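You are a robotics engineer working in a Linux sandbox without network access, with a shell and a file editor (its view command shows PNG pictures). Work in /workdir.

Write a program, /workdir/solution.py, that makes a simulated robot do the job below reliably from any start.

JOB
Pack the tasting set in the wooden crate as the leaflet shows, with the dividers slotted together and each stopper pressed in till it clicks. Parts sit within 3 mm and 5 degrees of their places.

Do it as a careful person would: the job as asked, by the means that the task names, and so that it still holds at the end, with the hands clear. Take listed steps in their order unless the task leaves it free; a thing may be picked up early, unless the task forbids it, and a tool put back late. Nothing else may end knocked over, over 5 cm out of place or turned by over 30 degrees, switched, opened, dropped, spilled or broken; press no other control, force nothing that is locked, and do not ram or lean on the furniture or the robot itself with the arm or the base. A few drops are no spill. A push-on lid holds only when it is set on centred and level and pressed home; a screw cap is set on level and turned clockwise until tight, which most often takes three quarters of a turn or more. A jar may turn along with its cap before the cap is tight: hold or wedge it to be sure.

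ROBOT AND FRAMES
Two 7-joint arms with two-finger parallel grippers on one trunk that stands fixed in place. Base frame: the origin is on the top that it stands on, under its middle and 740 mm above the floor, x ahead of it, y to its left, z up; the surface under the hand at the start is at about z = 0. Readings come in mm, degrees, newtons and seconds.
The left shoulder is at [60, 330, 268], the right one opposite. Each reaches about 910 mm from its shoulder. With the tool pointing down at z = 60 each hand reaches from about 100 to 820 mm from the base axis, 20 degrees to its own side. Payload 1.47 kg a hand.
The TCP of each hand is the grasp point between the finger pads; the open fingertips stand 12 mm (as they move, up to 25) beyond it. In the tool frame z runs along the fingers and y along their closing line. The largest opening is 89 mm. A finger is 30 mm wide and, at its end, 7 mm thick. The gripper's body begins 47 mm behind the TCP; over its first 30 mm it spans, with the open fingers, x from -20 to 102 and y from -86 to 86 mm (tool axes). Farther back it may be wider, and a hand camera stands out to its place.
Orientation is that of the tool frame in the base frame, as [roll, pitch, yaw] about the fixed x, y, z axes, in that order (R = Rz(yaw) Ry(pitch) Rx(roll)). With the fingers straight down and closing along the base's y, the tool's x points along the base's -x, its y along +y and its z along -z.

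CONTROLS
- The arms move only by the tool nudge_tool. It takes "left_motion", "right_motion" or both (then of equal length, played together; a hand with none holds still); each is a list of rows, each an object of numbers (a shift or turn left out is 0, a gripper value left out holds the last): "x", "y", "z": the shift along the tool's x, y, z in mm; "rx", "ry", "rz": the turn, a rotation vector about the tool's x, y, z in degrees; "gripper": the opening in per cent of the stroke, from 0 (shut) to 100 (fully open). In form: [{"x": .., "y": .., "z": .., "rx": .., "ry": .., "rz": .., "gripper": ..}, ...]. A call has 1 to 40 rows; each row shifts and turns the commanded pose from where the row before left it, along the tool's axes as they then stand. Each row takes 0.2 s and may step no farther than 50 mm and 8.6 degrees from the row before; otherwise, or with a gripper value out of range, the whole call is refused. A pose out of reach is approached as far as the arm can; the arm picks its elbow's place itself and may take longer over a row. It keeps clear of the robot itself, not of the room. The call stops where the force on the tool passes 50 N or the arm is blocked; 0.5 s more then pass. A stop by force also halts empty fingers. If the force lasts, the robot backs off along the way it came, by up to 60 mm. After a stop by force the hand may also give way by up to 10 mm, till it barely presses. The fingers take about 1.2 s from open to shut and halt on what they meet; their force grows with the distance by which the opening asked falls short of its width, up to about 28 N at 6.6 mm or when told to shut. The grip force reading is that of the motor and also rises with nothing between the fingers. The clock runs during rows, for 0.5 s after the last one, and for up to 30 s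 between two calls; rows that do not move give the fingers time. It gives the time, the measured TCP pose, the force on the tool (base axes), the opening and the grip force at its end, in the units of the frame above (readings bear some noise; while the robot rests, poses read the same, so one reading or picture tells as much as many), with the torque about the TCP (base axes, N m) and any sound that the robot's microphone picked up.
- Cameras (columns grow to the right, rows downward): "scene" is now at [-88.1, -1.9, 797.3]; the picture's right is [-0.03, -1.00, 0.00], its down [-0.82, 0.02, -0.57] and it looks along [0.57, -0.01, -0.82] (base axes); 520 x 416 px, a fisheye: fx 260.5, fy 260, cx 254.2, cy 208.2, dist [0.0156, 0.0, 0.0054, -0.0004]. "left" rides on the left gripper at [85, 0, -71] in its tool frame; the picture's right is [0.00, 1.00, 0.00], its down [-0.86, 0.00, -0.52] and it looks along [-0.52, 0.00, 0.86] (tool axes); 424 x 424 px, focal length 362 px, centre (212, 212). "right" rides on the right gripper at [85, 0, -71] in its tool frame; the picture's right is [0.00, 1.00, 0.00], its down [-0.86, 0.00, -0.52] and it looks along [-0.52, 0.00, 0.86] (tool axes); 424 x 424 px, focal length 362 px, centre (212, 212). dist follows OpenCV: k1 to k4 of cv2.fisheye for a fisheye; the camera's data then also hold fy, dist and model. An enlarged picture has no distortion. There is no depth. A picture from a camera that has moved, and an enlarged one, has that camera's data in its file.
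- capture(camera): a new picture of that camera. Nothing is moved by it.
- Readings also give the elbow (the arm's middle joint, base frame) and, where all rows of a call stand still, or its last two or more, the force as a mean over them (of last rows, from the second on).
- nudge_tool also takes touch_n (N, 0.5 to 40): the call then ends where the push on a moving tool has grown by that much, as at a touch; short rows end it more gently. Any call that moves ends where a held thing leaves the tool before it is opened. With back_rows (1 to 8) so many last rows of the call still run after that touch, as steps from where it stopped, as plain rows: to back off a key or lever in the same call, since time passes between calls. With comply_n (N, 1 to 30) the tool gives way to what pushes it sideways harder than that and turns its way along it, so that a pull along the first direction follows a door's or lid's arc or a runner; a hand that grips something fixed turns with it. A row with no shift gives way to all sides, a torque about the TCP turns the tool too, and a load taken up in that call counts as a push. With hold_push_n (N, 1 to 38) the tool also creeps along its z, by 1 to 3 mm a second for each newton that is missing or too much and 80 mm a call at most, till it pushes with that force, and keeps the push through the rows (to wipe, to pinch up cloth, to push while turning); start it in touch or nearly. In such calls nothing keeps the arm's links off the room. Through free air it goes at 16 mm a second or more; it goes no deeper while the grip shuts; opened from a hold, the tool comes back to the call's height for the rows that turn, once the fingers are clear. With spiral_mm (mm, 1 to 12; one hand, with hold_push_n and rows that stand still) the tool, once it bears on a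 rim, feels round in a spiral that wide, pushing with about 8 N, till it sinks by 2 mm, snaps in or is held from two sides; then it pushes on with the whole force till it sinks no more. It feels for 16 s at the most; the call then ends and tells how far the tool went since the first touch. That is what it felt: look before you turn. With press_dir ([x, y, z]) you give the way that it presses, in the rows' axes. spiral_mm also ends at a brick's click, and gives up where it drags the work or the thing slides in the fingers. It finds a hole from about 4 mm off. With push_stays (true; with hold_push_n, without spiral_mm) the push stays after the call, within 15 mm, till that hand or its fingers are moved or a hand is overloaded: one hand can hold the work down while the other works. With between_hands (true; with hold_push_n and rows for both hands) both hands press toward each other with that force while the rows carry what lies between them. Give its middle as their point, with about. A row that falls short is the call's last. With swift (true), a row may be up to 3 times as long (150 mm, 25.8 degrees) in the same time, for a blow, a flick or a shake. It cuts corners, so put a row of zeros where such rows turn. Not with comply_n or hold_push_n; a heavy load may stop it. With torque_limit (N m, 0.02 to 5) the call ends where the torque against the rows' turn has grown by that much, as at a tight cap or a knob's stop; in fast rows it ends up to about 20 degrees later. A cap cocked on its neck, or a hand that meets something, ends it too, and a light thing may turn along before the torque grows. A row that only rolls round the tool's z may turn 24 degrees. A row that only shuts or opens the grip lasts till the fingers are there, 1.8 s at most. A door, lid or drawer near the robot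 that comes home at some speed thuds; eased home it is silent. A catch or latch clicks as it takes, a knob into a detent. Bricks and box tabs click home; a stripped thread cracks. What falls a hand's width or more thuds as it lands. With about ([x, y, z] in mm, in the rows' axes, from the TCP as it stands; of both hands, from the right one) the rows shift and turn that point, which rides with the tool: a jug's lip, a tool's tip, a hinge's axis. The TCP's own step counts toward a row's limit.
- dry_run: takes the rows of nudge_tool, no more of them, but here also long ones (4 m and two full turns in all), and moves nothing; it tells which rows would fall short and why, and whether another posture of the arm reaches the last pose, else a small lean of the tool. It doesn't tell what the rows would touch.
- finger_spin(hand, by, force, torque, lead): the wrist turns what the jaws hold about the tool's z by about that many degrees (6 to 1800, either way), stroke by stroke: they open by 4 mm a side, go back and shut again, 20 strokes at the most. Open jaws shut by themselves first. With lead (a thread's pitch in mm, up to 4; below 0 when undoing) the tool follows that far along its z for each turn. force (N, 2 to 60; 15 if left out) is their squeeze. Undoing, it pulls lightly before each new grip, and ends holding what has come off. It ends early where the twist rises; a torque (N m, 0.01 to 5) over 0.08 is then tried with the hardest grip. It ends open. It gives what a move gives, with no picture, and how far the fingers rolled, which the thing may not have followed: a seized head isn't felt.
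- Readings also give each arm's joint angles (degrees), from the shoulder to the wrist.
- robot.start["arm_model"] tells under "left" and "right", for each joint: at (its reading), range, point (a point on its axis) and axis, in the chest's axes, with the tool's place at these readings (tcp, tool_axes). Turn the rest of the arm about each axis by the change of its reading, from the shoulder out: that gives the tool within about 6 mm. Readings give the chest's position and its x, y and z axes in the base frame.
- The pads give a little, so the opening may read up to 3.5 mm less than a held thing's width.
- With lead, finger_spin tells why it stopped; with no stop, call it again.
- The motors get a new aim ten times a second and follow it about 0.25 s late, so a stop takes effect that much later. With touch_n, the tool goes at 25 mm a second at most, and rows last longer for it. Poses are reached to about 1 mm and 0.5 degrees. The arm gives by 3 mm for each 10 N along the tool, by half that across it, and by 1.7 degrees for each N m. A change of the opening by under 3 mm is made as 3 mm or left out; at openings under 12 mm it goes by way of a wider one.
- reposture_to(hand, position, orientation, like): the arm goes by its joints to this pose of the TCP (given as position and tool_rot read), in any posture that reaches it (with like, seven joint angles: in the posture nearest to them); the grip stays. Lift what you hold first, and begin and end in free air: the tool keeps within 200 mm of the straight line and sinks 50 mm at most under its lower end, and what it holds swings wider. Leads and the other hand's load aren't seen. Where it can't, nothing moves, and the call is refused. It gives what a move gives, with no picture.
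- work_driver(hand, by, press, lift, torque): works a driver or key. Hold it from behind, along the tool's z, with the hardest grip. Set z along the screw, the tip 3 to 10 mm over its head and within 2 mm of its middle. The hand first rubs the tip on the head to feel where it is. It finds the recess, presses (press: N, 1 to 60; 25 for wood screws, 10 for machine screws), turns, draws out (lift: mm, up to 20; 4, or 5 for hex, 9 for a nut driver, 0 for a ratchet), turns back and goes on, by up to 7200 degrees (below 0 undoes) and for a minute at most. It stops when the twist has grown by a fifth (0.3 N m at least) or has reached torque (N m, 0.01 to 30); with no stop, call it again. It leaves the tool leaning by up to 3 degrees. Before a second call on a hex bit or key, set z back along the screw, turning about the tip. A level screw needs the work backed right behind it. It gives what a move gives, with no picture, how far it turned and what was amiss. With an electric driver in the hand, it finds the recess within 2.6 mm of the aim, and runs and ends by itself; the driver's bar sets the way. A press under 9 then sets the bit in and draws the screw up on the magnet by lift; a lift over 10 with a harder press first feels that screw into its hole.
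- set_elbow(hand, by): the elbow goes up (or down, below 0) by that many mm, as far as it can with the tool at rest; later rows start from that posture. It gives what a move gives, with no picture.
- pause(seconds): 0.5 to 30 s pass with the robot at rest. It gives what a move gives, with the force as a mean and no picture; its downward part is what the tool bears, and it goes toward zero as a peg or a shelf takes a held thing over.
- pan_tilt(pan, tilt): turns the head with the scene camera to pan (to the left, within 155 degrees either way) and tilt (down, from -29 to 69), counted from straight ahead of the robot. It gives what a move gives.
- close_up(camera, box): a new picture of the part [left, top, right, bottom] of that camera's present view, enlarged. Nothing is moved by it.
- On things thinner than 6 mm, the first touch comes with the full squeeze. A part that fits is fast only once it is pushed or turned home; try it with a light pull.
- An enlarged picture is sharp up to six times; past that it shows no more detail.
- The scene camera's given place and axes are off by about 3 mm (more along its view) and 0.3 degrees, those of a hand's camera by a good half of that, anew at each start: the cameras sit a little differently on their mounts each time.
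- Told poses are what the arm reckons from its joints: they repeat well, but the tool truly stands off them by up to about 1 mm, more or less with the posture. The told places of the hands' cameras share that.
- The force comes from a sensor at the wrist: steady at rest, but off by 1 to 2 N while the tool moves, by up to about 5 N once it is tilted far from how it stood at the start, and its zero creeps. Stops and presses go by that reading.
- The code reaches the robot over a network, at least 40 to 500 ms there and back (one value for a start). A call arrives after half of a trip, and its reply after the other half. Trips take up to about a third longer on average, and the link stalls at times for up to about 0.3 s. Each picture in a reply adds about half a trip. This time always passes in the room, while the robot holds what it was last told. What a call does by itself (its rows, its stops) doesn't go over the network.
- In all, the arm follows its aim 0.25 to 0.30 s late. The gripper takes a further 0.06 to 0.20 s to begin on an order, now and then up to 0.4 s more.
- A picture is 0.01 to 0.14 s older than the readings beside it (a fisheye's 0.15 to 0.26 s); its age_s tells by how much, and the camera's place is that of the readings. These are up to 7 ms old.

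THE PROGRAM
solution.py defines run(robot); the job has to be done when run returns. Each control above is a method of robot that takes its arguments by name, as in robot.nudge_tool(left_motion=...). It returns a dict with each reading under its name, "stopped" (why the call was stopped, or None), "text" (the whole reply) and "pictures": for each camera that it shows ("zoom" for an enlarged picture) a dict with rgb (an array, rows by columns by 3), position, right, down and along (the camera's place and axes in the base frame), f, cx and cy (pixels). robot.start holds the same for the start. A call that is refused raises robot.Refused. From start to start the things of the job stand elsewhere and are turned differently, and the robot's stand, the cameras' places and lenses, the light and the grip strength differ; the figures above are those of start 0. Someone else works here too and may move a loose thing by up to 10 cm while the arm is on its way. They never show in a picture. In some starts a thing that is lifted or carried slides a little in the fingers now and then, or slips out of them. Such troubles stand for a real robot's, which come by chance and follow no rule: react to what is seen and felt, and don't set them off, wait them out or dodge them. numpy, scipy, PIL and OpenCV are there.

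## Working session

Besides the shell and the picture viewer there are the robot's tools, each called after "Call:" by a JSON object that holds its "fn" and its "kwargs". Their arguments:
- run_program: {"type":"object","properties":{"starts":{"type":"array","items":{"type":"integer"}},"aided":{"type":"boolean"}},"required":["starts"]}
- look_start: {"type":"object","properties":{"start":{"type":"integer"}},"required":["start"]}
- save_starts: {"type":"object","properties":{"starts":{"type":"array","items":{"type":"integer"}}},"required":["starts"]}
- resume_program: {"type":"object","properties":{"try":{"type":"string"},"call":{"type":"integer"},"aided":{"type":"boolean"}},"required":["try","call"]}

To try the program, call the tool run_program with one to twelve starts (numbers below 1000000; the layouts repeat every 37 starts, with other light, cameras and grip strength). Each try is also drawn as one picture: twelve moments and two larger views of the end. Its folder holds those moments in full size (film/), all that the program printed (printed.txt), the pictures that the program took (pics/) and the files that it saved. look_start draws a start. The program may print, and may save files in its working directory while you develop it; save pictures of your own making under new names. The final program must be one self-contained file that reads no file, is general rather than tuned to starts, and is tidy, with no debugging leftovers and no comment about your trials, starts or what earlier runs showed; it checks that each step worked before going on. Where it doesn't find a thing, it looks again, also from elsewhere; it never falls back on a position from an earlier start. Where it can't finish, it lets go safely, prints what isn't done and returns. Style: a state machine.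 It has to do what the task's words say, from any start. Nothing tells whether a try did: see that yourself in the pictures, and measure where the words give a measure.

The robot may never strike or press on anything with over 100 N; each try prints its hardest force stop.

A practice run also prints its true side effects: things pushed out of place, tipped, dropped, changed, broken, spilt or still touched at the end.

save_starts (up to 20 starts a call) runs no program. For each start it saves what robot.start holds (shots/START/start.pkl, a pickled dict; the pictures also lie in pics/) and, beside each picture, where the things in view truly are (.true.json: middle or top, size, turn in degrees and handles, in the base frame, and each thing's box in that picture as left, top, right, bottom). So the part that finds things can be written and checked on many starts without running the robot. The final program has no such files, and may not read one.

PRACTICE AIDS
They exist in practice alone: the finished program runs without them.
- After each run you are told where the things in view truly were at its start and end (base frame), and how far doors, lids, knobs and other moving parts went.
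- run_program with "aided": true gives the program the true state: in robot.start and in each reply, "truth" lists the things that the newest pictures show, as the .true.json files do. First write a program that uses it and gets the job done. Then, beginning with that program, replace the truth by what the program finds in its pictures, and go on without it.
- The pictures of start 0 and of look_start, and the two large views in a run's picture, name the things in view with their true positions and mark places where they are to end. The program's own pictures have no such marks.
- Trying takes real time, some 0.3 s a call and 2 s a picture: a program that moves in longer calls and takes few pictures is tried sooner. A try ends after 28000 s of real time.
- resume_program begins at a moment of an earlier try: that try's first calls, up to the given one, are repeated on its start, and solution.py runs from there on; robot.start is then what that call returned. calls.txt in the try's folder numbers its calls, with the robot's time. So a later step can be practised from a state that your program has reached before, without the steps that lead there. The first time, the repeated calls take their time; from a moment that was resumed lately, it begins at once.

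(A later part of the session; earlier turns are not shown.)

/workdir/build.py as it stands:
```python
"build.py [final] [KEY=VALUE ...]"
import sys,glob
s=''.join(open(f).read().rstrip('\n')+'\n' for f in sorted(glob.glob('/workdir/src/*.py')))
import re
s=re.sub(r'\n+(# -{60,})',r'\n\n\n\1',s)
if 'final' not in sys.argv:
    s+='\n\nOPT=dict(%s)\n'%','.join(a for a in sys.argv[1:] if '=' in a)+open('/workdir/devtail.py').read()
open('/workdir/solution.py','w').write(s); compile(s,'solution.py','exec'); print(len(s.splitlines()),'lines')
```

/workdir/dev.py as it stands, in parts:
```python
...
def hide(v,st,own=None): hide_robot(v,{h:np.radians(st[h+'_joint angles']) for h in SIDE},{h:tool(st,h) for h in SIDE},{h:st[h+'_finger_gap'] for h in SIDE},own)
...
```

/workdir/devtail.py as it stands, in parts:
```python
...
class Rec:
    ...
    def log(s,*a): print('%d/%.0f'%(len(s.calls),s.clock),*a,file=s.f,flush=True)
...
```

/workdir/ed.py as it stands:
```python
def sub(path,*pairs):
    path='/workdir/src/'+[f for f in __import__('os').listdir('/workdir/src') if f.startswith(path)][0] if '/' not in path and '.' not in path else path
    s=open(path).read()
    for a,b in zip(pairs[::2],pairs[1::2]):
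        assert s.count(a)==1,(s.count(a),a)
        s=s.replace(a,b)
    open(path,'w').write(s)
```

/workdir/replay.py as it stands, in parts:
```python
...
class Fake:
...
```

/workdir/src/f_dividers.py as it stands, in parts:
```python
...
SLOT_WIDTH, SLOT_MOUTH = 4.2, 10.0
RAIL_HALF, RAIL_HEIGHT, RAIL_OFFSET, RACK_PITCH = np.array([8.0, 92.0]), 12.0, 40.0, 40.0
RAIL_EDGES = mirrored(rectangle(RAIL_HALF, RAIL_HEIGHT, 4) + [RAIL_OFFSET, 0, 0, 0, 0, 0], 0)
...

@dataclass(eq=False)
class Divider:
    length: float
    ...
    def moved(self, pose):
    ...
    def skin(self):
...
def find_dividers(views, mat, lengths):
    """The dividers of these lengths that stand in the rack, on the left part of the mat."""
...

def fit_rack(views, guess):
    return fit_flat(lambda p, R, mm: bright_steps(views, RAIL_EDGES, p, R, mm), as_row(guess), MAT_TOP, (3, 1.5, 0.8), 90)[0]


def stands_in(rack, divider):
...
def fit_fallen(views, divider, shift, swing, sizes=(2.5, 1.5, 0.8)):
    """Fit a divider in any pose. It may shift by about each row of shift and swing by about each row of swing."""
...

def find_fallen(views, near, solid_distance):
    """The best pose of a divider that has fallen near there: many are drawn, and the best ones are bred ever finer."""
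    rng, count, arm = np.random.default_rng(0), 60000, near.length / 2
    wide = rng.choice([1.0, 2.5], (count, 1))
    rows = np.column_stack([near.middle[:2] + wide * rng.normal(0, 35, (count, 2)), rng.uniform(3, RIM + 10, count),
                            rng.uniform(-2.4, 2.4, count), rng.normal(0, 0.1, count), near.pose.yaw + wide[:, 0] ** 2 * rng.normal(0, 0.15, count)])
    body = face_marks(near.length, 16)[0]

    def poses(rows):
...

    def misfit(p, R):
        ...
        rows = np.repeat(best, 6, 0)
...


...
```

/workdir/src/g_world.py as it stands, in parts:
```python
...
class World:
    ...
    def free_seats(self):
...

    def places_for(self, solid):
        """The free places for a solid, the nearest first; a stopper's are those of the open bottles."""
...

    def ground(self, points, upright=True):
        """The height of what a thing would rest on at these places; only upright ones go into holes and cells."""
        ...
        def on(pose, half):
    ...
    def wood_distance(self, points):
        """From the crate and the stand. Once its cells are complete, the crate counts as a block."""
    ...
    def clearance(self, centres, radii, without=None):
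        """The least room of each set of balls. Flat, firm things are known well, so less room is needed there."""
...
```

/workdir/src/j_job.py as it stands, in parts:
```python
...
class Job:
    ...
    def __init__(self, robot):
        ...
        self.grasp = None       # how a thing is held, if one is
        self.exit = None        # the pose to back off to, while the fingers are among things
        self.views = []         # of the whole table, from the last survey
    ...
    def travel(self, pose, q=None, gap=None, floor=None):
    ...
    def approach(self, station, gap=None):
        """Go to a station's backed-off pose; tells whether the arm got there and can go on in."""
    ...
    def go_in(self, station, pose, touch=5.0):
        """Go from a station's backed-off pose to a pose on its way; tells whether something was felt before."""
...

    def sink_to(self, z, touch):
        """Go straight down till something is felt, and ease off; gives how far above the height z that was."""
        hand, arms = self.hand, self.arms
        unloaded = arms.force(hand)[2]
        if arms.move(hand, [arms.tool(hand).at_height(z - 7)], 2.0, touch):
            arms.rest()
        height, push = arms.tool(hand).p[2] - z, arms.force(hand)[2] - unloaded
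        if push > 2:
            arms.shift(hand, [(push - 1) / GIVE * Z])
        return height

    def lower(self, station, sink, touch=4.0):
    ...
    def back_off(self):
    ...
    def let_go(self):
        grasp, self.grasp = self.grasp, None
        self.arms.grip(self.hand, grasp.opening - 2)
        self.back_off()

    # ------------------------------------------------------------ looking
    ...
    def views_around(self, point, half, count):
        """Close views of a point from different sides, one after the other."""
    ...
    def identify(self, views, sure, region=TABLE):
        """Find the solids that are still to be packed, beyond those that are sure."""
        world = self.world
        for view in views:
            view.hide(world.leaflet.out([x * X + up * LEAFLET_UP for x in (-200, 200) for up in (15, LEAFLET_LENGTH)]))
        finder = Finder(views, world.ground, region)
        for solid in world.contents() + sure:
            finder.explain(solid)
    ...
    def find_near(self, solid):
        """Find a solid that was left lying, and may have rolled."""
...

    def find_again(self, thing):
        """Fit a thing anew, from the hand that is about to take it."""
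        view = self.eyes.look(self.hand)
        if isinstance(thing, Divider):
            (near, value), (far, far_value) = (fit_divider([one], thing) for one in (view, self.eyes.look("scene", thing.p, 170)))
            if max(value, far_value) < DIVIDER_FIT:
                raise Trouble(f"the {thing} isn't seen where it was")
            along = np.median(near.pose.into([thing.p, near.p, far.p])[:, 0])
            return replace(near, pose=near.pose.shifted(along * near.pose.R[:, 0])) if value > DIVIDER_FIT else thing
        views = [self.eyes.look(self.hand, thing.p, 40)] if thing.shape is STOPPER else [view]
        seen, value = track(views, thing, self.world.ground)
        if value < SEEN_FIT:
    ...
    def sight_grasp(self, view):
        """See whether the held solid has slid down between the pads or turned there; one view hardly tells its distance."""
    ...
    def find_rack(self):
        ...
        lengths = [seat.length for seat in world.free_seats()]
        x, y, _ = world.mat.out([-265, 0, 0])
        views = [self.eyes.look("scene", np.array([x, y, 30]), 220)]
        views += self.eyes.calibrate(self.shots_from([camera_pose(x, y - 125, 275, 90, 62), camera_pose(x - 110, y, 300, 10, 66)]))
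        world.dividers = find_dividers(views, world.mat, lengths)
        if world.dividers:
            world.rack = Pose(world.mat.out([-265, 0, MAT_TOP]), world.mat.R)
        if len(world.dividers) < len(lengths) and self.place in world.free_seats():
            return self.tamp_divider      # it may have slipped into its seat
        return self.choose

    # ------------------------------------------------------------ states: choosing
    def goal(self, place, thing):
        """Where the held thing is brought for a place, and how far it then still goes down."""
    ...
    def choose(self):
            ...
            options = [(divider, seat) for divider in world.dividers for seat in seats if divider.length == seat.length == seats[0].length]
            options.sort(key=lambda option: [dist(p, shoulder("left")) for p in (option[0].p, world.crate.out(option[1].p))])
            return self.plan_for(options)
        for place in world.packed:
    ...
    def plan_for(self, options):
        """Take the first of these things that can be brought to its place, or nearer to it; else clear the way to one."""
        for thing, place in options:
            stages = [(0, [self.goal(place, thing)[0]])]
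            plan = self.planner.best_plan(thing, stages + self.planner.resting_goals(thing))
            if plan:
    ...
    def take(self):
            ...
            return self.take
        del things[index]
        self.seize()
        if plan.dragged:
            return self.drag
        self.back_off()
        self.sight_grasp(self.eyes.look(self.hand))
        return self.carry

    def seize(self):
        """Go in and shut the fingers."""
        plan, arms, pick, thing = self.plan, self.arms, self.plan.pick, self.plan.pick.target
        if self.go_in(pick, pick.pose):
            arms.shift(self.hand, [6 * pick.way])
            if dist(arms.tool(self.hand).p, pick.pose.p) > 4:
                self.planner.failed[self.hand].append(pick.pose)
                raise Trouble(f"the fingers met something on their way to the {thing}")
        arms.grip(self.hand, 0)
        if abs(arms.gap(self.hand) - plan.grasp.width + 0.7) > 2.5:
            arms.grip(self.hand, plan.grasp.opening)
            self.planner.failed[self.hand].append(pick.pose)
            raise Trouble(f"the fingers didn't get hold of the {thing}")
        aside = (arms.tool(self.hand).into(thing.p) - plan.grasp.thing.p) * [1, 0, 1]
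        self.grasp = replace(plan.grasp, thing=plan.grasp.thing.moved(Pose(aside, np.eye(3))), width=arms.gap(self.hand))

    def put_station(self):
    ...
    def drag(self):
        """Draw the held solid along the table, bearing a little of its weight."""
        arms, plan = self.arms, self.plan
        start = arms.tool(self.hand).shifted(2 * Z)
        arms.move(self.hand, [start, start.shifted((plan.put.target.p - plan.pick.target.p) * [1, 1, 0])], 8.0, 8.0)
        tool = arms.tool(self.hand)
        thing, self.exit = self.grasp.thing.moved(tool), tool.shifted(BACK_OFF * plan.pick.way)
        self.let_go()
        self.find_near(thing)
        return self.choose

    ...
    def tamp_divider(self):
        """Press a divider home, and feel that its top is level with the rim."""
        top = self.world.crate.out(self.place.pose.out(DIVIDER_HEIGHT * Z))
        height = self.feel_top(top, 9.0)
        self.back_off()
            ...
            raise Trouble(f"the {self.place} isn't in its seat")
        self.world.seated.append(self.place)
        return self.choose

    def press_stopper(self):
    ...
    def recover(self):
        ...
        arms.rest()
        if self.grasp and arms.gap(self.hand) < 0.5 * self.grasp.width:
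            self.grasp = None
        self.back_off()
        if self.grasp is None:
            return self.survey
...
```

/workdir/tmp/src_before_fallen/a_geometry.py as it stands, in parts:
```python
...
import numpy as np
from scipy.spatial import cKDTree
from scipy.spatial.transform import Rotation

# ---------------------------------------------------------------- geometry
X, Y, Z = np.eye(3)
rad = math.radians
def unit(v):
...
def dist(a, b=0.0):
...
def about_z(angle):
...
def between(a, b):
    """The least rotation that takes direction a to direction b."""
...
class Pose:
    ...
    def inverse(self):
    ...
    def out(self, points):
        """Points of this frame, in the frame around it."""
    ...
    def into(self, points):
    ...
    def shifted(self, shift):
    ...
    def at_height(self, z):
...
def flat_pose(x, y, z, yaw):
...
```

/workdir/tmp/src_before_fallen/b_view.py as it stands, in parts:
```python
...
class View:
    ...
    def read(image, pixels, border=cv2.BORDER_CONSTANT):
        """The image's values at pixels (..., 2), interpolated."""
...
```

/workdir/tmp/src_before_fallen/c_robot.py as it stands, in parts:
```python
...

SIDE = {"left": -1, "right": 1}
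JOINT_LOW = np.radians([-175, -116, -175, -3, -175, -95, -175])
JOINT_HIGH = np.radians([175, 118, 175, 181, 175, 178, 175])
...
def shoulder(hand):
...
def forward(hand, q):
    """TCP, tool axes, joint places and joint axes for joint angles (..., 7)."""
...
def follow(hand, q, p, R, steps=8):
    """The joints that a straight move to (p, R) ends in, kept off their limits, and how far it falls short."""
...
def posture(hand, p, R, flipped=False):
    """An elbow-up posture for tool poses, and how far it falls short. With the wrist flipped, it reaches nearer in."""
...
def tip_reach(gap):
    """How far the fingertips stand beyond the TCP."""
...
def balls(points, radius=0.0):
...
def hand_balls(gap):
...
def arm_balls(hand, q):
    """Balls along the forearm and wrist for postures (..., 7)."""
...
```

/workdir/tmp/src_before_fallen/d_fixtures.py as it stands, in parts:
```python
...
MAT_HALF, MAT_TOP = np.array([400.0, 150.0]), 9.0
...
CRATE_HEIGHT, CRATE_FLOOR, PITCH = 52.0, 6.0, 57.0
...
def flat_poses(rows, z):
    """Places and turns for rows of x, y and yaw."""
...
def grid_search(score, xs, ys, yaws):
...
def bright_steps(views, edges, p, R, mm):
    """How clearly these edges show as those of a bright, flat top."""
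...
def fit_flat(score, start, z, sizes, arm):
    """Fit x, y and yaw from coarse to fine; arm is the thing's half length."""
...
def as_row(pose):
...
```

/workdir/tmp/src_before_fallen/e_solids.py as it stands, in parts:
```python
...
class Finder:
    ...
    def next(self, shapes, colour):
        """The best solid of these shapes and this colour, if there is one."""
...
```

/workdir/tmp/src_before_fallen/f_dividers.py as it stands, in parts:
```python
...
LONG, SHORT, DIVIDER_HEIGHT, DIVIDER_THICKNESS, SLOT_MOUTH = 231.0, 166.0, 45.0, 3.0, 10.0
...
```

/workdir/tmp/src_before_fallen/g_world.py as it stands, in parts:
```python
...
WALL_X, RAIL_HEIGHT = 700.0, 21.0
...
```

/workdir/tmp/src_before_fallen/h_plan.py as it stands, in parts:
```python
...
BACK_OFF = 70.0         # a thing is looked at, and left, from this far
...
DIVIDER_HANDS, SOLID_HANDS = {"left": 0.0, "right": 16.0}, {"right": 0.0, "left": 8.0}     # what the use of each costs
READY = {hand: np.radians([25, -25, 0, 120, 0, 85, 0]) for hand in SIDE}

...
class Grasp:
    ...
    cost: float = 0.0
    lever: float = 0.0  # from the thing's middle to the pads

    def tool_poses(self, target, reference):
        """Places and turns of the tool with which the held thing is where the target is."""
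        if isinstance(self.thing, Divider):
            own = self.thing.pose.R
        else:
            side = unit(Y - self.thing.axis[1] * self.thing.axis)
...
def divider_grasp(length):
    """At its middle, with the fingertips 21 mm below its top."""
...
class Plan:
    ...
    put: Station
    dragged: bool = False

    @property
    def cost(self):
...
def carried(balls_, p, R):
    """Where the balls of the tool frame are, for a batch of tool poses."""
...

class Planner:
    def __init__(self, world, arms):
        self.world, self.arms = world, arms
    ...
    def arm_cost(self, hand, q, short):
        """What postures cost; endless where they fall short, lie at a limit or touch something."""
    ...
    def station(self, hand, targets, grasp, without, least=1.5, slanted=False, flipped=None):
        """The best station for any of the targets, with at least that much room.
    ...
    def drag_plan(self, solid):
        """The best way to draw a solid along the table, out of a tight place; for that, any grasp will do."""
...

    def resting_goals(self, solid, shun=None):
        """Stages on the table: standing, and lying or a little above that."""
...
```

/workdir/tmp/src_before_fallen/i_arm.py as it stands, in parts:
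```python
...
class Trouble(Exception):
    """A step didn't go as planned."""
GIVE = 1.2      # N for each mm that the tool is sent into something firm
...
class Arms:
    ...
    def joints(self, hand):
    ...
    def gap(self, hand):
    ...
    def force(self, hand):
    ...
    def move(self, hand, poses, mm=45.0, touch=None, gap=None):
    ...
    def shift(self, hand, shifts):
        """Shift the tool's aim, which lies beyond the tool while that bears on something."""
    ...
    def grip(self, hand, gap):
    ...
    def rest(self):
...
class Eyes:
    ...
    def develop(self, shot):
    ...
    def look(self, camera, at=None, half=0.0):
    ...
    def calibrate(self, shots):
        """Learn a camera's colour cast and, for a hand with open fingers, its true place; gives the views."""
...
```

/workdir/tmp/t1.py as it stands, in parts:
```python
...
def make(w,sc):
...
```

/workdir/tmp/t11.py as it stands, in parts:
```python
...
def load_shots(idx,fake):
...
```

```bash
cd /workdir && cp -r src tmp/src_e14 && cat > tmp/e15.py <<'EOF'
import sys; sys.path.insert(0,'/workdir')
from ed import sub
sub('f','''def fit_rack(views, guess):
    return fit_flat(lambda p, R, mm: bright_steps(views, RAIL_EDGES, p, R, mm), as_row(guess), MAT_TOP, (3, 1.5, 0.8), 90)[0]
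''','''def find_rails(views, mat):
    """The frame of the rack: two rails with slots for the dividers."""
    def score(p, R, mm):
        return bright_steps(views, RAIL_EDGES, p, R, mm)
    x, y, _ = mat.out(RACK_AT)
    row = grid_search(lambda rows: score(*flat_poses(rows, MAT_TOP), 3), x + np.arange(-45, 46, 3),
                      y + np.arange(-24, 25, 3), mat.yaw + np.radians([-2, 0, 2]))
    return fit_flat(score, row, MAT_TOP, (3, 1.5, 0.8), 90)[0]
''',
'''RAIL_HALF, RAIL_HEIGHT,''','''RACK_AT = np.array([-265.0, 0, 0])       # about there, in the mat's frame
RAIL_HALF, RAIL_HEIGHT,''',
'''def find_fallen(views, near''','''def search_fallen(views, near''')

sub('h','''    lever: float = 0.0  # from the thing's middle to the pads

''','''    lever: float = 0.0  # from the thing's middle to the pads

    @property
    def edgewise(self):
        return isinstance(self.thing, Divider) and self.width > DIVIDER_HEIGHT / 2

''',
'''@dataclass
class Station:''','''def grasps_at(divider, tips, closing, forward_way, width, opening):
    """The two grasps of a divider that have the fingertips at a point, and close and point along these lines."""
    tools = [Pose(tips - tip_reach(width) * forward_way, np.column_stack([np.cross(y, forward_way), y, forward_way]))
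             for y in (closing, -closing)]
    return [Grasp(divider.moved(tool.inverse()), width, opening) for tool in tools]


def spare_grasps(divider):
    """Ways to hold a fallen divider that leave the middle of its top free: across its width, or by a corner."""
    along, normal, up = divider.pose.R.T
    half, square, plumb, grasps = divider.length / 2, -np.sign(normal[2]) * normal, unit(along[2] * along - Z), []
    for part, aside, end in product((1, 0.5, 0), (52, 66, half - 18, half - 6), (1, -1)):
        z = unit(plumb + part * (square - plumb))
        if (slant := abs(up @ z)) < 0.5:
            width = DIVIDER_HEIGHT * math.sqrt(1 - slant ** 2) + DIVIDER_THICKNESS * slant
            tips = divider.middle + end * aside * along + (DIVIDER_HEIGHT / 2 * slant - 2) * z
            grasps += [replace(grasp, cost=12 * slant + 0.05 * aside) for grasp in grasps_at(divider, tips, np.cross(z, along), z, width, width + 10)]
    for end, side in product((1, -1), repeat=2):
        z, corner = -unit(end * along + side * up), divider.middle + end * half * along + side * DIVIDER_HEIGHT / 2 * up
        grasps += grasps_at(divider, corner + 22 * z, normal, z, DIVIDER_THICKNESS, 22.0)
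    return grasps


@dataclass
class Station:''',
'''    dragged: bool = False
''','''    dragged: bool = False
    handed: bool = False    # to the other hand, whose station put then is
''',
'''class Planner:
''','''def limb_balls(hand, q, gap):
    """The balls of a whole arm in one posture."""
    return np.vstack([balls(*arm_balls(hand, q)), balls(*carried(hand_balls(gap), *forward(hand, q)[:2]))])


def balls_apart(some, others):
    return (cdist(some[:, :3], others[:, :3]) - some[:, 3:] - others[:, 3]).min()


class Planner:
''',
'''    def resting_goals(self''','''    def meeting(self, giver, grasp):
        """Stations in the air at which a held divider is given and taken, with both hands leaning alike; or None."""
        hands, grasps = (giver, OTHER[giver]), (grasp, divider_grasp(grasp.thing.length))
        give, take = (each.thing.pose.inverse() for each in grasps)
        R = about_z(np.radians(np.arange(0, 360, 20))) @ between(unit(give.R[:, 2] + take.R[:, 2]), -Z)
        p, options = MEETING - DIVIDER_HEIGHT / 2 * R[:, :, 2], []
        for tools in ((give, take), (give, flat_pose(0, 0, 0, math.pi) @ take)):
            stations = []
            for hand, tool in zip(hands, tools):
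                at, axes = p + R @ tool.p, R @ tool.R
                q, short = posture(hand, at, axes)
                back, also_short = follow(hand, q, at - BACK_OFF * axes[:, :, 2], axes, 2)
                costs = self.arm_cost(hand, q, short) + self.arm_cost(hand, back, also_short)
                stations.append([Station(Divider(grasp.thing.length, Pose(p[i], R[i])), Pose(at[i], axes[i]), -axes[i, :, 2], q[i], cost)
                                 for i, cost in enumerate(costs)])
            for pair in zip(*stations):
                limbs = (limb_balls(hand, station.q, each.opening) for hand, station, each in zip(hands, pair, grasps))
                if (cost := pair[0].cost + pair[1].cost) < np.inf and (room := balls_apart(*limbs)) > 6:
                    options.append((cost - 0.5 * min(room, 30), pair))
        return min(options, key=lambda option: option[0], default=(0, None))[1]

    def rescue_plan(self, divider, goal):
        """The best way to take a fallen divider anyhow, so that the other hand can take it over and bring it to its goal."""
        plans = []
        for hand, extra in DIVIDER_HANDS.items():
            if put := self.station(OTHER[hand], [goal], divider_grasp(divider.length), divider, flipped=False):
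                plans += [Plan(hand, replace(grasp, cost=grasp.cost + extra), pick, put, handed=True) for grasp in spare_grasps(divider)
                          if (pick := self.station(hand, [divider], grasp, divider, slanted=True, flipped=False))]
        return next((plan for plan in sorted(plans, key=lambda plan: plan.cost) if self.meeting(plan.hand, plan.grasp)), None)

    def push_plan(self, divider, goal):
        """The best way to push a fallen divider lengthwise with shut fingers, till it can be taken."""
        world, plans = self.world, []
        for end, aside, length in product((1, -1), (0, 5, -5), (34, 70)):
            way = unit(-end * divider.pose.R[:, 0] * [1, 1, 0])
            tips = divider.middle + end * divider.length / 2 * divider.pose.R[:, 0] - 20 * way + aside * np.cross(Z, way)
            tips[2] = max(tips[2] - 6, world.ground(tips[None], False)[0] + 2)
            pushed, shifts = divider.moved(Pose(length * way, np.eye(3))), np.linspace(0.2, 1, 5)[:, None] * (length + 4) * way
            if world.wood_distance(pushed.skin()).min() < min(0, world.wood_distance(divider.skin()).min()) - 1:
                continue
            for (hand, extra), grasp in product(DIVIDER_HANDS.items(), grasps_at(divider, tips, np.cross(Z, way), -Z, 0.0, 0.0)):
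                pick = self.station(hand, [divider], grasp, divider, flipped=False)
                if pick and world.clearance(*carried(hand_balls(0), pick.pose.p + shifts, pick.pose.R), divider).min() > 1:
                    put = Station(pushed, pick.pose.shifted(shifts[-1]), Z, pick.q, extra + 0.2 * length + 0.3 * abs(aside))
                    plans.append(Plan(hand, grasp, pick, put, dragged=True))
        plans.sort(key=lambda plan: plan.cost)
        others = [other for other in world.dividers if other is not divider]
        with_others = Planner(replace_dividers(world, others), self.arms)
        return next((plan for plan in plans[:8] if with_others.rescue_plan(plan.put.target, goal)), None)

    def resting_goals(self''',
'''READY = {''','''MEETING = np.array([340.0, 0, 260])     # where one hand passes a divider to the other
READY = {''')
sub('h','''        others = [other for other in world.dividers if other is not divider]
        with_others = Planner(replace_dividers(world, others), self.arms)
        return next((plan for plan in plans[:8] if with_others.rescue_plan(plan.put.target, goal)), None)
''','''        later = Planner(copy(world), self.arms)
        later.world.dividers = [other for other in world.dividers if other is not divider]
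        return next((plan for plan in plans[:8] if later.rescue_plan(plan.put.target, goal)), None)
''')
sub('a','from scipy.spatial import cKDTree\n','from scipy.spatial import cKDTree\nfrom scipy.spatial.distance import cdist\n')
sub('c','SIDE = {"left": -1, "right": 1}\n','SIDE, OTHER = {"left": -1, "right": 1}, {"left": "right", "right": "left"}\n')

sub('j','''        self.exit = None        # the pose''','''        self.waiting = None     # and how the other hand holds it, during a hand-over
        self.stray = None       # the last divider that was moved, where it was last held
        self.exit = None        # the pose''',
'''    def sink_to(self, z, touch):
        """Go straight down till something is felt, and ease off; gives how far above the height z that was."""
        hand, arms = self.hand, self.arms
        unloaded = arms.force(hand)[2]
        if arms.move(hand, [arms.tool(hand).at_height(z - 7)], 2.0, touch):
            arms.rest()
        height, push = arms.tool(hand).p[2] - z, arms.force(hand)[2] - unloaded
        if push > 2:
            arms.shift(hand, [(push - 1) / GIVE * Z])
        return height
''','''    def feel_along(self, way, length, touch):
        """Go that way till something is felt, and ease off; gives how far the tool went."""
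        hand, arms = self.hand, self.arms
        start, unloaded = arms.tool(hand), arms.force(hand)
        if arms.move(hand, [start.shifted(length * way)], 2.0, touch):
            arms.rest()
        gone, push = (arms.tool(hand).p - start.p) @ way, (unloaded - arms.force(hand)) @ way
        if push > 2:
            arms.shift(hand, [(1 - push) / GIVE * way])
        return gone

    def sink_to(self, z, touch):
        """Feel straight down; gives how far above the height z the tool was stopped."""
        height = self.arms.tool(self.hand).p[2] - z
        return height - self.feel_along(-Z, height + 7, touch)
''',
'''        self.arms.grip(self.hand, grasp.opening - 2)
        self.back_off()
''','''        self.arms.grip(self.hand, max(grasp.opening - 2, 0))
        self.back_off()

    def change_hands(self):
        """Go on with the other hand, while this one stays where it is."""
        self.world.other_arm = limb_balls(self.hand, self.arms.joints(self.hand), self.arms.gap(self.hand))
        self.hand, self.grasp, self.waiting = OTHER[self.hand], self.waiting, self.grasp

    def beside_divider(self, divider, move):
        """Make a move that also keeps clear of a divider in the other hand."""
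        arm = self.world.other_arm
        self.world.other_arm = np.vstack([arm, balls(divider.skin(), 8.0)])
        try:
            return move()
        finally:
            self.world.other_arm = arm
''',
'''        view = self.eyes.look(self.hand)
        if isinstance(thing, Divider):
''','''        view = self.eyes.look(self.hand)
        if isinstance(thing, Divider) and thing.fallen:
            views = self.without_racked([view, self.eyes.look("scene", thing.middle, 170)])
            seen, value = fit_fallen(views, thing, 2 * np.eye(3)[:2], rad(1) * Z[None])
            if value < FALLEN_FIT:
                raise Trouble(f"the fallen {thing} isn't seen where it was")
            return seen
        if isinstance(thing, Divider):
''',
'''    def find_again(self, thing):''','''    def without_racked(self, views):
        for view, divider in product(views, self.world.dividers):
            if not divider.fallen:
                view.hide(divider.skin())
        return views

    def find_again(self, thing):''',
'''        x, y, _ = world.mat.out([-265, 0, 0])
''','''        x, y, _ = world.mat.out(RACK_AT)
''',
'''        world.dividers = find_dividers(views, world.mat, lengths)
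        if world.dividers:
            world.rack = Pose(world.mat.out([-265, 0, MAT_TOP]), world.mat.R)
        if len(world.dividers) < len(lengths) and self.place in world.free_seats():
            return self.tamp_divider      # it may have slipped into its seat
        return self.choose
''','''        world.rack = find_rails(views, world.mat)
        world.dividers = [divider for divider in find_dividers(views, world.mat, lengths) if stands_in(world.rack, divider)]
        return self.find_fallen if world.missing_lengths() else self.choose

    def find_fallen(self):
        """Look for a divider that has left the rack: where the last one was held, at the rack, and at the crate."""
        world, length = self.world, self.world.missing_lengths()[0]
        for pose in [self.stray.pose] * bool(self.stray) + [world.rack, world.crate]:
            point = np.append(pose.p[:2], 30)
            views = self.without_racked([self.eyes.look("scene", point, 220), *self.views_around(point, 190, 3)])
            for view, other in product(views, world.dividers):
                view.hide(other.skin())
            divider, value = search_fallen(views, Divider(length, pose), world.support_distance)
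            seats = [seat for seat in world.free_seats() if seat.length == length]
            seat = min(seats, key=lambda seat: dist(world.crate.out(seat.middle), divider.middle if value > FALLEN_FIT else point))
            if value > FALLEN_FIT and dist(world.crate.out(seat.middle), divider.middle) > 8:
                world.dividers.append(divider)
                return self.find_fallen if world.missing_lengths() else self.choose
            if dist(world.crate.out(seat.p)[:2], point[:2]) < 60 and self.tries["tamp", seat] < 2:
                self.place = seat       # it may have slipped into its seat
                return self.tamp_divider
        raise Trouble("a divider can't be found")
''',
'''            options.sort(key=lambda option: [dist(p, shoulder("left")) for p in (option[0].p, world.crate.out(option[1].p))])
''','''            options.sort(key=lambda option: (sum(dist(option[0].p, other.p) < 1.3 * RACK_PITCH for other in world.dividers),
                                             *(dist(p, shoulder("left")) for p in (option[0].p, world.crate.out(option[1].p)))))
''',
'''        for thing, place in options:
            if isinstance(thing, Solid) and self.tries["drag", place] < 3 and (plan := self.planner.drag_plan(thing)):
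''','''        for make, (thing, place) in product((self.planner.rescue_plan, self.planner.push_plan), options):
            if isinstance(thing, Divider) and thing.fallen and (plan := make(thing, self.goal(place, thing)[0])):
                self.plan, self.place = plan, place
                return self.take
        for thing, place in options:
            if isinstance(thing, Solid) and self.tries["drag", place] < 3 and (plan := self.planner.drag_plan(thing)):
''',
'''        del things[index]
        self.seize()
        if plan.dragged:
            return self.drag
        self.back_off()
        self.sight_grasp(self.eyes.look(self.hand))
        return self.carry

    def seize(self):
        """Go in and shut the fingers."""
        plan, arms, pick, thing = self.plan, self.arms, self.plan.pick, self.plan.pick.target
        if self.go_in(pick, pick.pose):
''','''        del things[index]
        self.seize(pick, plan.grasp)
        if isinstance(thing, Divider):
            self.stray, self.exit = thing, pick.pose.shifted(BACK_OFF * Z)
        if plan.dragged:
            return self.drag
        self.back_off()
        self.sight_grasp(self.eyes.look(self.hand))
        return self.hand_over if plan.handed else self.carry

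    def seize(self, pick, grasp):
        """Go in and shut the fingers. For the edges of a divider, the fingertips go on till they nearly touch what it lies on."""
        arms, thing = self.arms, pick.target
        if self.go_in(pick, pick.pose, 2.5 if grasp.edgewise else 5.0):
''',
'''        arms.grip(self.hand, 0)
        if abs(arms.gap(self.hand) - plan.grasp.width + 0.7) > 2.5:
            arms.grip(self.hand, plan.grasp.opening)
''','''        if grasp.edgewise and self.feel_along(pick.pose.R[:, 2], 7.0, 2.0) < 6:
            arms.shift(self.hand, [-2 * pick.pose.R[:, 2]])
        arms.grip(self.hand, 0)
        if abs(arms.gap(self.hand) - grasp.width + 0.7) > (6.0 if grasp.edgewise else 2.5):
            arms.grip(self.hand, grasp.opening)
''',
'''        aside = (arms.tool(self.hand).into(thing.p) - plan.grasp.thing.p) * [1, 0, 1]
        self.grasp = replace(plan.grasp, thing=plan.grasp.thing.moved(Pose(aside, np.eye(3))), width=arms.gap(self.hand))
''','''        aside = (arms.tool(self.hand).into(thing.p) - grasp.thing.p) * [1, 0, 1]
        self.grasp = replace(grasp, thing=grasp.thing.moved(Pose(aside, np.eye(3))), width=arms.gap(self.hand))

    def hand_over(self):
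        """Hold a divider out, and have the other hand take it by its top."""
        arms, eyes, giver = self.arms, self.eyes, self.hand
        meeting = self.planner.meeting(giver, self.grasp)
        if meeting is None:
            raise Trouble("the hands can't meet")
        give, take = meeting
        self.travel(give.pose, give.q)
        self.sight_grasp(None)
        divider, grasp = self.grasp.thing.moved(arms.tool(giver)), divider_grasp(self.grasp.thing.length)
        self.change_hands()
        if not self.beside_divider(divider, lambda: self.approach(take, grasp.opening)):
            raise Trouble("the hands can't meet")
        views = [eyes.look(giver), eyes.look(self.hand), eyes.look("scene", divider.middle, 170)]
        seen, value = fit_fallen(views, divider, 2 * np.eye(3), divider.pose.R.T * [[rad(5)], [rad(1)], [rad(2)]])
        if value < FALLEN_FIT:
            raise Trouble(f"the {divider} isn't seen in the hand")
        pose = seen.pose @ take.target.pose.inverse() @ take.pose
        self.seize(replace(take, target=seen, pose=pose, way=-pose.R[:, 2]), grasp)
        self.plan = Plan(self.hand, grasp, self.plan.put, self.plan.put)
        self.change_hands()
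        self.exit = give.above
        return self.withdraw

    def withdraw(self):
        """End a hand-over: this hand leaves the divider to the other one."""
        if self.grasp:
            self.let_go()
        self.back_off()
        self.beside_divider(self.waiting.thing.moved(self.arms.tool(OTHER[self.hand])), self.park)
        self.change_hands()
        self.world.other_arm = None
        return self.recover if self.plan.handed else self.carry
''',
'''        """Draw the held solid along the table, bearing a little of its weight."""
        arms, plan = self.arms, self.plan
        start = arms.tool(self.hand).shifted(2 * Z)
        arms.move(self.hand, [start, start.shifted((plan.put.target.p - plan.pick.target.p) * [1, 1, 0])], 8.0, 8.0)
        tool = arms.tool(self.hand)
        thing, self.exit = self.grasp.thing.moved(tool), tool.shifted(BACK_OFF * plan.pick.way)
        self.let_go()
        self.find_near(thing)
''','''        """Draw a held solid along the table, bearing a little of its weight; or push a divider."""
        arms, plan, pushed = self.arms, self.plan, isinstance(self.grasp.thing, Divider)
        start = arms.tool(self.hand).shifted(0 * Z if pushed else 2 * Z)
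        arms.move(self.hand, [start, start.shifted((plan.put.pose.p - plan.pick.pose.p) * [1, 1, 0])], 8.0, 8.0)
        tool = arms.tool(self.hand)
        thing, self.exit = self.grasp.thing.moved(tool), tool.shifted(BACK_OFF * plan.pick.way)
        self.let_go()
        if pushed:
            self.stray = thing
            return self.find_rack
        self.find_near(thing)
''',
'''        self.seize()
        tool = arms''','''        self.seize(plan.pick, plan.grasp)
        tool = arms''',
'''        top = self.world.crate.out(self.place.pose.out(DIVIDER_HEIGHT * Z))
''','''        world = self.world
        self.tries["tamp", self.place] += 1
        self.stray = self.place.moved(world.crate)
        top = self.stray.pose.out(DIVIDER_HEIGHT * Z)
''',
'''        self.world.seated.append(self.place)
        return self.choose
''','''        world.seated.append(self.place)
        return self.find_rack if world.missing_lengths() or any(other.fallen for other in world.dividers) else self.choose
''',
'''        if self.grasp and arms.gap(self.hand) < 0.5 * self.grasp.width:
            self.grasp = None
        self.back_off()
''','''        if self.grasp and isinstance(self.grasp.thing, Divider):
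            self.stray = self.grasp.thing.moved(arms.tool(self.hand))
        if self.grasp and arms.gap(self.hand) < 0.5 * self.grasp.width:
            self.grasp = None
        if self.waiting:
            return self.withdraw
        self.back_off()
''')
sub('j','''            views = self.without_racked([self.eyes.look("scene", point, 220), *self.views_around(point, 190, 3)])
            for view, other in product(views, world.dividers):
                view.hide(other.skin())
''','''            views = self.without_dividers([self.eyes.look("scene", point, 220), *self.views_around(point, 190, 3)])
''','''views = self.without_racked([view, self.eyes.look("scene", thing.middle, 170)])''','''views = self.without_dividers([view, self.eyes.look("scene", thing.middle, 170)], thing)''',
'''    def without_racked(self, views):
        for view, divider in product(views, self.world.dividers):
            if not divider.fallen:
''','''    def without_dividers(self, views, but=None):
        for view, divider in product(views, self.world.dividers):
            if divider is not but:
''')
sub('g','''    def places_for(self''','''    def missing_lengths(self):
        """Of the dividers that are neither seated nor known to stand or lie about."""
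        return [*(Counter(seat.length for seat in self.free_seats()) - Counter(other.length for other in self.dividers)).elements()]

    def places_for(self''')
EOF
python3 tmp/e15.py && python3 build.py && cat dev.py | head -30
```

```text
Traceback (most recent call last):
  File "/workdir/tmp/e15.py", line 3, in <module>
    sub('f','''def fit_rack(views, guess):
    ~~~^^^^^^^^^^^^^^^^^^^^^^^^^^^^^^^^^^^
  File "/workdir/ed.py", line 5, in sub
    assert s.count(a)==1,(s.count(a),a)
           ^^^^^^^^^^^^^
AssertionError: (2, 'RAIL_HALF, RAIL_HEIGHT,')
```

```bash
cd /workdir && python3 - <<'EOF'
s=open('tmp/e15.py').read()
s=s.replace("""'''RAIL_HALF, RAIL_HEIGHT,''','''RACK_AT = np.array([-265.0, 0, 0])       # about there, in the mat's frame
RAIL_HALF, RAIL_HEIGHT,''',""","""'''RAIL_HALF, RAIL_HEIGHT, RAIL_O''','''RACK_AT = np.array([-265.0, 0, 0])       # about there, in the mat's frame
RAIL_HALF, RAIL_HEIGHT, RAIL_O''',""")
open('tmp/e15.py','w').write(s)
EOF
python3 tmp/e15.py && python3 build.py && cat dev.py | head -30; grep -h "rack \[" runs/027*/log.txt | cut -c1-330 | head -4;  grep -h " mat " runs/027*/log.txt | head -4
```

```text
2690 lines
import sys,glob,time; sys.path.insert(0,'/workdir')
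from tools import *
for _f in sorted(glob.glob('/workdir/src/*.py')): exec(compile(open(_f).read(),_f,'exec'))
np.set_printoptions(precision=1,suppress=True,linewidth=170)
def tool(d,h): return Pose(np.array(d[h+'_position']),Rotation.from_euler('xyz',d[h+'_tool_rot'],degrees=True).as_matrix())
def hide(v,st,own=None): hide_robot(v,{h:np.radians(st[h+'_joint angles']) for h in SIDE},{h:tool(st,h) for h in SIDE},{h:st[h+'_finger_gap'] for h in SIDE},own)
MOUNT=Pose(CAMERA_AT,turn(np.radians([-24.39,-24.39,87.58])))
def dataset(s):
    r='009_start%d'%s; V={}
    for h,names in (('right','ABCD'),('left','RK')):
        C={n:P(r,n) for n in names}; cast=np.median([colour_cast(c['rgb']) for c in C.values()],0)
        vs=[View(c,cast) for c in C.values()]
        for v in vs: v.pose=MOUNT
        sh,q=calibrate_mount(vs)
        for n,v in zip(names,vs):
            v.pose=tool(C[n]['state'],h)@MOUNT.shifted(sh); hide(v,C[n]['state'],h); V[n]=v
    cast=colour_cast(P(r,'SR')['rgb'])
    for n in ('SL','SR'):
        c=P(r,n); V[n]=View(c,cast); hide(V[n],c['state'])
    return V
def draw(v,pts,col=(255,0,0),im=None,k=2):
    if im is None:
        im=cv2.resize(v.rgb,None,fx=k,fy=k,interpolation=cv2.INTER_CUBIC); fr=cv2.resize(v.free,None,fx=k,fy=k)<.5; im[fr]=im[fr]//2+np.uint8([60,0,60])
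    for u in v.project(np.reshape(pts,(-1,3))):
        if abs(u).max()<1e4: cv2.circle(im,tuple((u*k).astype(int)),0 if k<2 else 1,col,-1)
    return im

_DS=None
def cached_dataset(s):
    global _DS
134/262   rack ['short divider [314.4 339.3   9. ] yaw -89.6', 'short divider [274.4 339.3   9. ] yaw -89.7', 'short divider [234.7 338.7   9. ] yaw -90.0', 'long divider [354.3 347.7   9. ] yaw -89.8', 'long divider [394.2 348.    9. ] yaw -89.9']
113/253   rack ['short divider [364.6 389.8   9. ] yaw -89.7', 'short divider [324.5 389.8   9. ] yaw -89.9', 'short divider [284.8 389.5   9. ] yaw -90.1', 'long divider [404.5 398.2   9. ] yaw -89.9', 'long divider [444.5 398.2   9. ] yaw -90.0']
121/220   rack ['short divider [314.8 338.9   9. ] yaw -90.0', 'short divider [275.  338.3   9. ] yaw -90.0', 'short divider [234.9 339.1   9. ] yaw -90.1', 'long divider [354.6 347.9   9. ] yaw -90.1', 'long divider [394.2 348.    9. ] yaw -90.1']
118/216   rack ['short divider [365.6 339.5   9. ] yaw -89.8', 'short divider [285.7 338.8   9. ] yaw -90.0', 'short divider [325.7 338.8   9. ] yaw -89.9', 'long divider [405.5 348.    9. ] yaw -89.9', 'long divider [445.5 348.1   9. ] yaw -90.0']
16/35   mat [305.9  85.6] q0.22
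866/1301   mat [305.7  80.2] q0.37
14/33   mat [360.2 130. ] q0.31
422/806   mat [354.4 131. ] q0.37
```

```bash
cd /workdir && cat > tmp/e16.py <<'EOF'
import sys; sys.path.insert(0,'/workdir')
from ed import sub
sub('j','''            seats = [seat for seat in world.free_seats() if seat.length == length]
            seat = min(seats, key=lambda seat: dist(world.crate.out(seat.middle), divider.middle if value > FALLEN_FIT else point))
            if value > FALLEN_FIT and dist(world.crate.out(seat.middle), divider.middle) > 8:
                world.dividers.append(divider)
                return self.find_fallen if world.missing_lengths() else self.choose
            if dist(world.crate.out(seat.p)[:2], point[:2]) < 60 and self.tries["tamp", seat] < 2:
                self.place = seat       # it may have slipped into its seat
                return self.tamp_divider
''','''            middle, doubt = (divider.middle, 8) if value > FALLEN_FIT else (point, PITCH / 2)
            for seat in world.free_seats():
                if seat.length == length and dist(world.crate.out(seat.middle), middle) < doubt and self.tries["tamp", seat] < 2:
                    self.place = seat       # it may have slipped into its seat
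                    return self.tamp_divider
            if value > FALLEN_FIT:
                world.dividers.append(divider)
                return self.find_fallen if world.missing_lengths() else self.choose
''')
EOF
python3 tmp/e16.py; cat > tmp/t13.py <<'EOF'
__name__='x'
exec(open('/workdir/tmp/t11.py').read())
import re
for d in sorted(glob.glob('/workdir/runs/02[67]*')):
    L=open(d+'/log.txt').read().split('\n'); fake=Fake(os.path.basename(d)); 
    class R: start=fake.start; Refused=Exception
    eyes=Eyes(R,Arms(R)); mat=None
    for l in L:
        if '  mat ' in l: mat=[float(x) for x in re.search(r'\[(.*?)\]',l)[1].split()]
        if 'rack [' in l:
            n=int(l.split('/')[0]); idx=[i for i in range(n) if fake.calls[i][0] in('capture','close_up')][-3:]
            sh=load_shots(idx,fake); vs=[eyes.develop(sh[0])]+eyes.calibrate(sh[1:])
            t=time.time(); r=find_rails(vs,flat_pose(*mat,0,rad(-90)))
            P=np.array([[float(x) for x in m.split()] for m in re.findall(r'divider \[(.*?)\]',l)])
            print(d[-12:],r.p[:2],'%.1f'%np.degrees(r.yaw),r.into(P)[:,:2].round().tolist(),'%.1fs'%(time.time()-t))
EOF
python3 tmp/t13.py
```

```text
/026_start10 [314.1 340.6] -90.0 [[1.0, 0.0], [1.0, -40.0], [2.0, -79.0], [-7.0, 40.0], [-8.0, 80.0]] 0.1s
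/026_start11 [379.5 290.3] -89.7 [[2.0, -14.0], [2.0, -54.0], [2.0, -94.0], [-7.0, 66.0], [-7.0, 26.0]] 0.1s
/026_start12 [365.9 390.3] -90.0 [[1.0, -1.0], [1.0, -41.0], [1.0, -81.0], [-8.0, 39.0], [-8.0, 79.0]] 0.1s
/026_start13 [315.1 340.8] -90.0 [[2.0, -40.0], [2.0, -0.0], [1.0, -80.0], [-7.0, 39.0], [-7.0, 79.0]] 0.1s
s/026_start4 [365.4 240.3] -89.9 [[1.0, -1.0], [0.0, -41.0], [0.0, -81.0], [-8.0, 39.0], [-8.0, 79.0]] 0.1s
s/026_start7 [364.9 390.3] -89.9 [[2.0, 0.0], [2.0, -80.0], [2.0, -39.0], [-7.0, 40.0], [-7.0, 80.0]] 0.1s
s/026_start7 [379.7 390.2] -90.2 [[2.0, -14.0], [2.0, -55.0], [1.0, -94.0]] 0.1s
s/026_start7 [379.5 390.2] -90.1 [[2.0, -14.0], [2.0, -54.0], [1.0, -95.0]] 0.1s
s/026_start7 [379.4 390.1] -90.1 [[2.0, -54.0], [2.0, -14.0], [1.0, -95.0]] 0.1s
s/026_start7 [379.6 390.2] -90.2 [[2.0, -54.0], [2.0, -14.0], [1.0, -94.0]] 0.1s
s/026_start7 [379.6 390.2] -90.2 [[2.0, -54.0], [1.0, -14.0], [1.0, -94.0]] 0.1s
s/026_start7 [379.6 390.2] -90.2 [[2.0, -14.0], [2.0, -55.0], [1.0, -94.0]] 0.1s
s/026_start7 [379.7 390. ] -90.2 [[1.0, -14.0], [2.0, -54.0], [1.0, -95.0]] 0.1s
s/026_start7 [379.7 390.3] -90.2 [[2.0, -14.0], [2.0, -54.0], [1.0, -94.0]] 0.1s
s/026_start8 [366.8 338.6] -90.0 [[1.0, -0.0], [0.0, -41.0], [-0.0, -81.0], [-8.0, 80.0], [-8.0, 40.0]] 0.1s
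s/026_start9 [364.3 340.8] -89.9 [[1.0, 0.0], [2.0, -40.0], [1.0, -80.0], [-7.0, 40.0], [-7.0, 80.0]] 0.1s
/027_start10 [314.  340.6] -90.0 [[1.0, 0.0], [1.0, -40.0], [2.0, -79.0], [-7.0, 40.0], [-7.0, 80.0]] 0.1s
/027_start12 [372.4 390.5] -90.0 [[1.0, -8.0], [1.0, -48.0], [1.0, -88.0], [-8.0, 32.0], [-8.0, 72.0]] 0.1s
/027_start13 [314.8 340.8] -90.0 [[2.0, -0.0], [2.0, -40.0], [2.0, -80.0], [-7.0, 40.0], [-7.0, 79.0]] 0.1s
/027_start16 [365.4 341. ] -89.7 [[1.0, 0.0], [2.0, -80.0], [2.0, -40.0], [-7.0, 40.0], [-7.0, 80.0]] 0.1s
/027_start21 [315.2 241.1] -90.0 [[1.0, -0.0], [1.0, -40.0], [1.0, -80.0], [-7.0, 40.0], [-8.0, 80.0]] 0.1s
/027_start26 [364.5 290.7] -90.0 [[1.0, 1.0], [1.0, -39.0], [1.0, -79.0], [-7.0, 41.0], [-7.0, 81.0]] 0.1s
s/027_start3 [364.8 290.3] -89.9 [[1.0, 1.0], [1.0, -39.0], [1.0, -79.0], [-8.0, 41.0], [-8.0, 81.0]] 0.1s
s/027_start9 [364.3 341. ] -89.9 [[2.0, 0.0], [2.0, -80.0], [2.0, -40.0], [-7.0, 40.0], [-7.0, 80.0]] 0.1s
```

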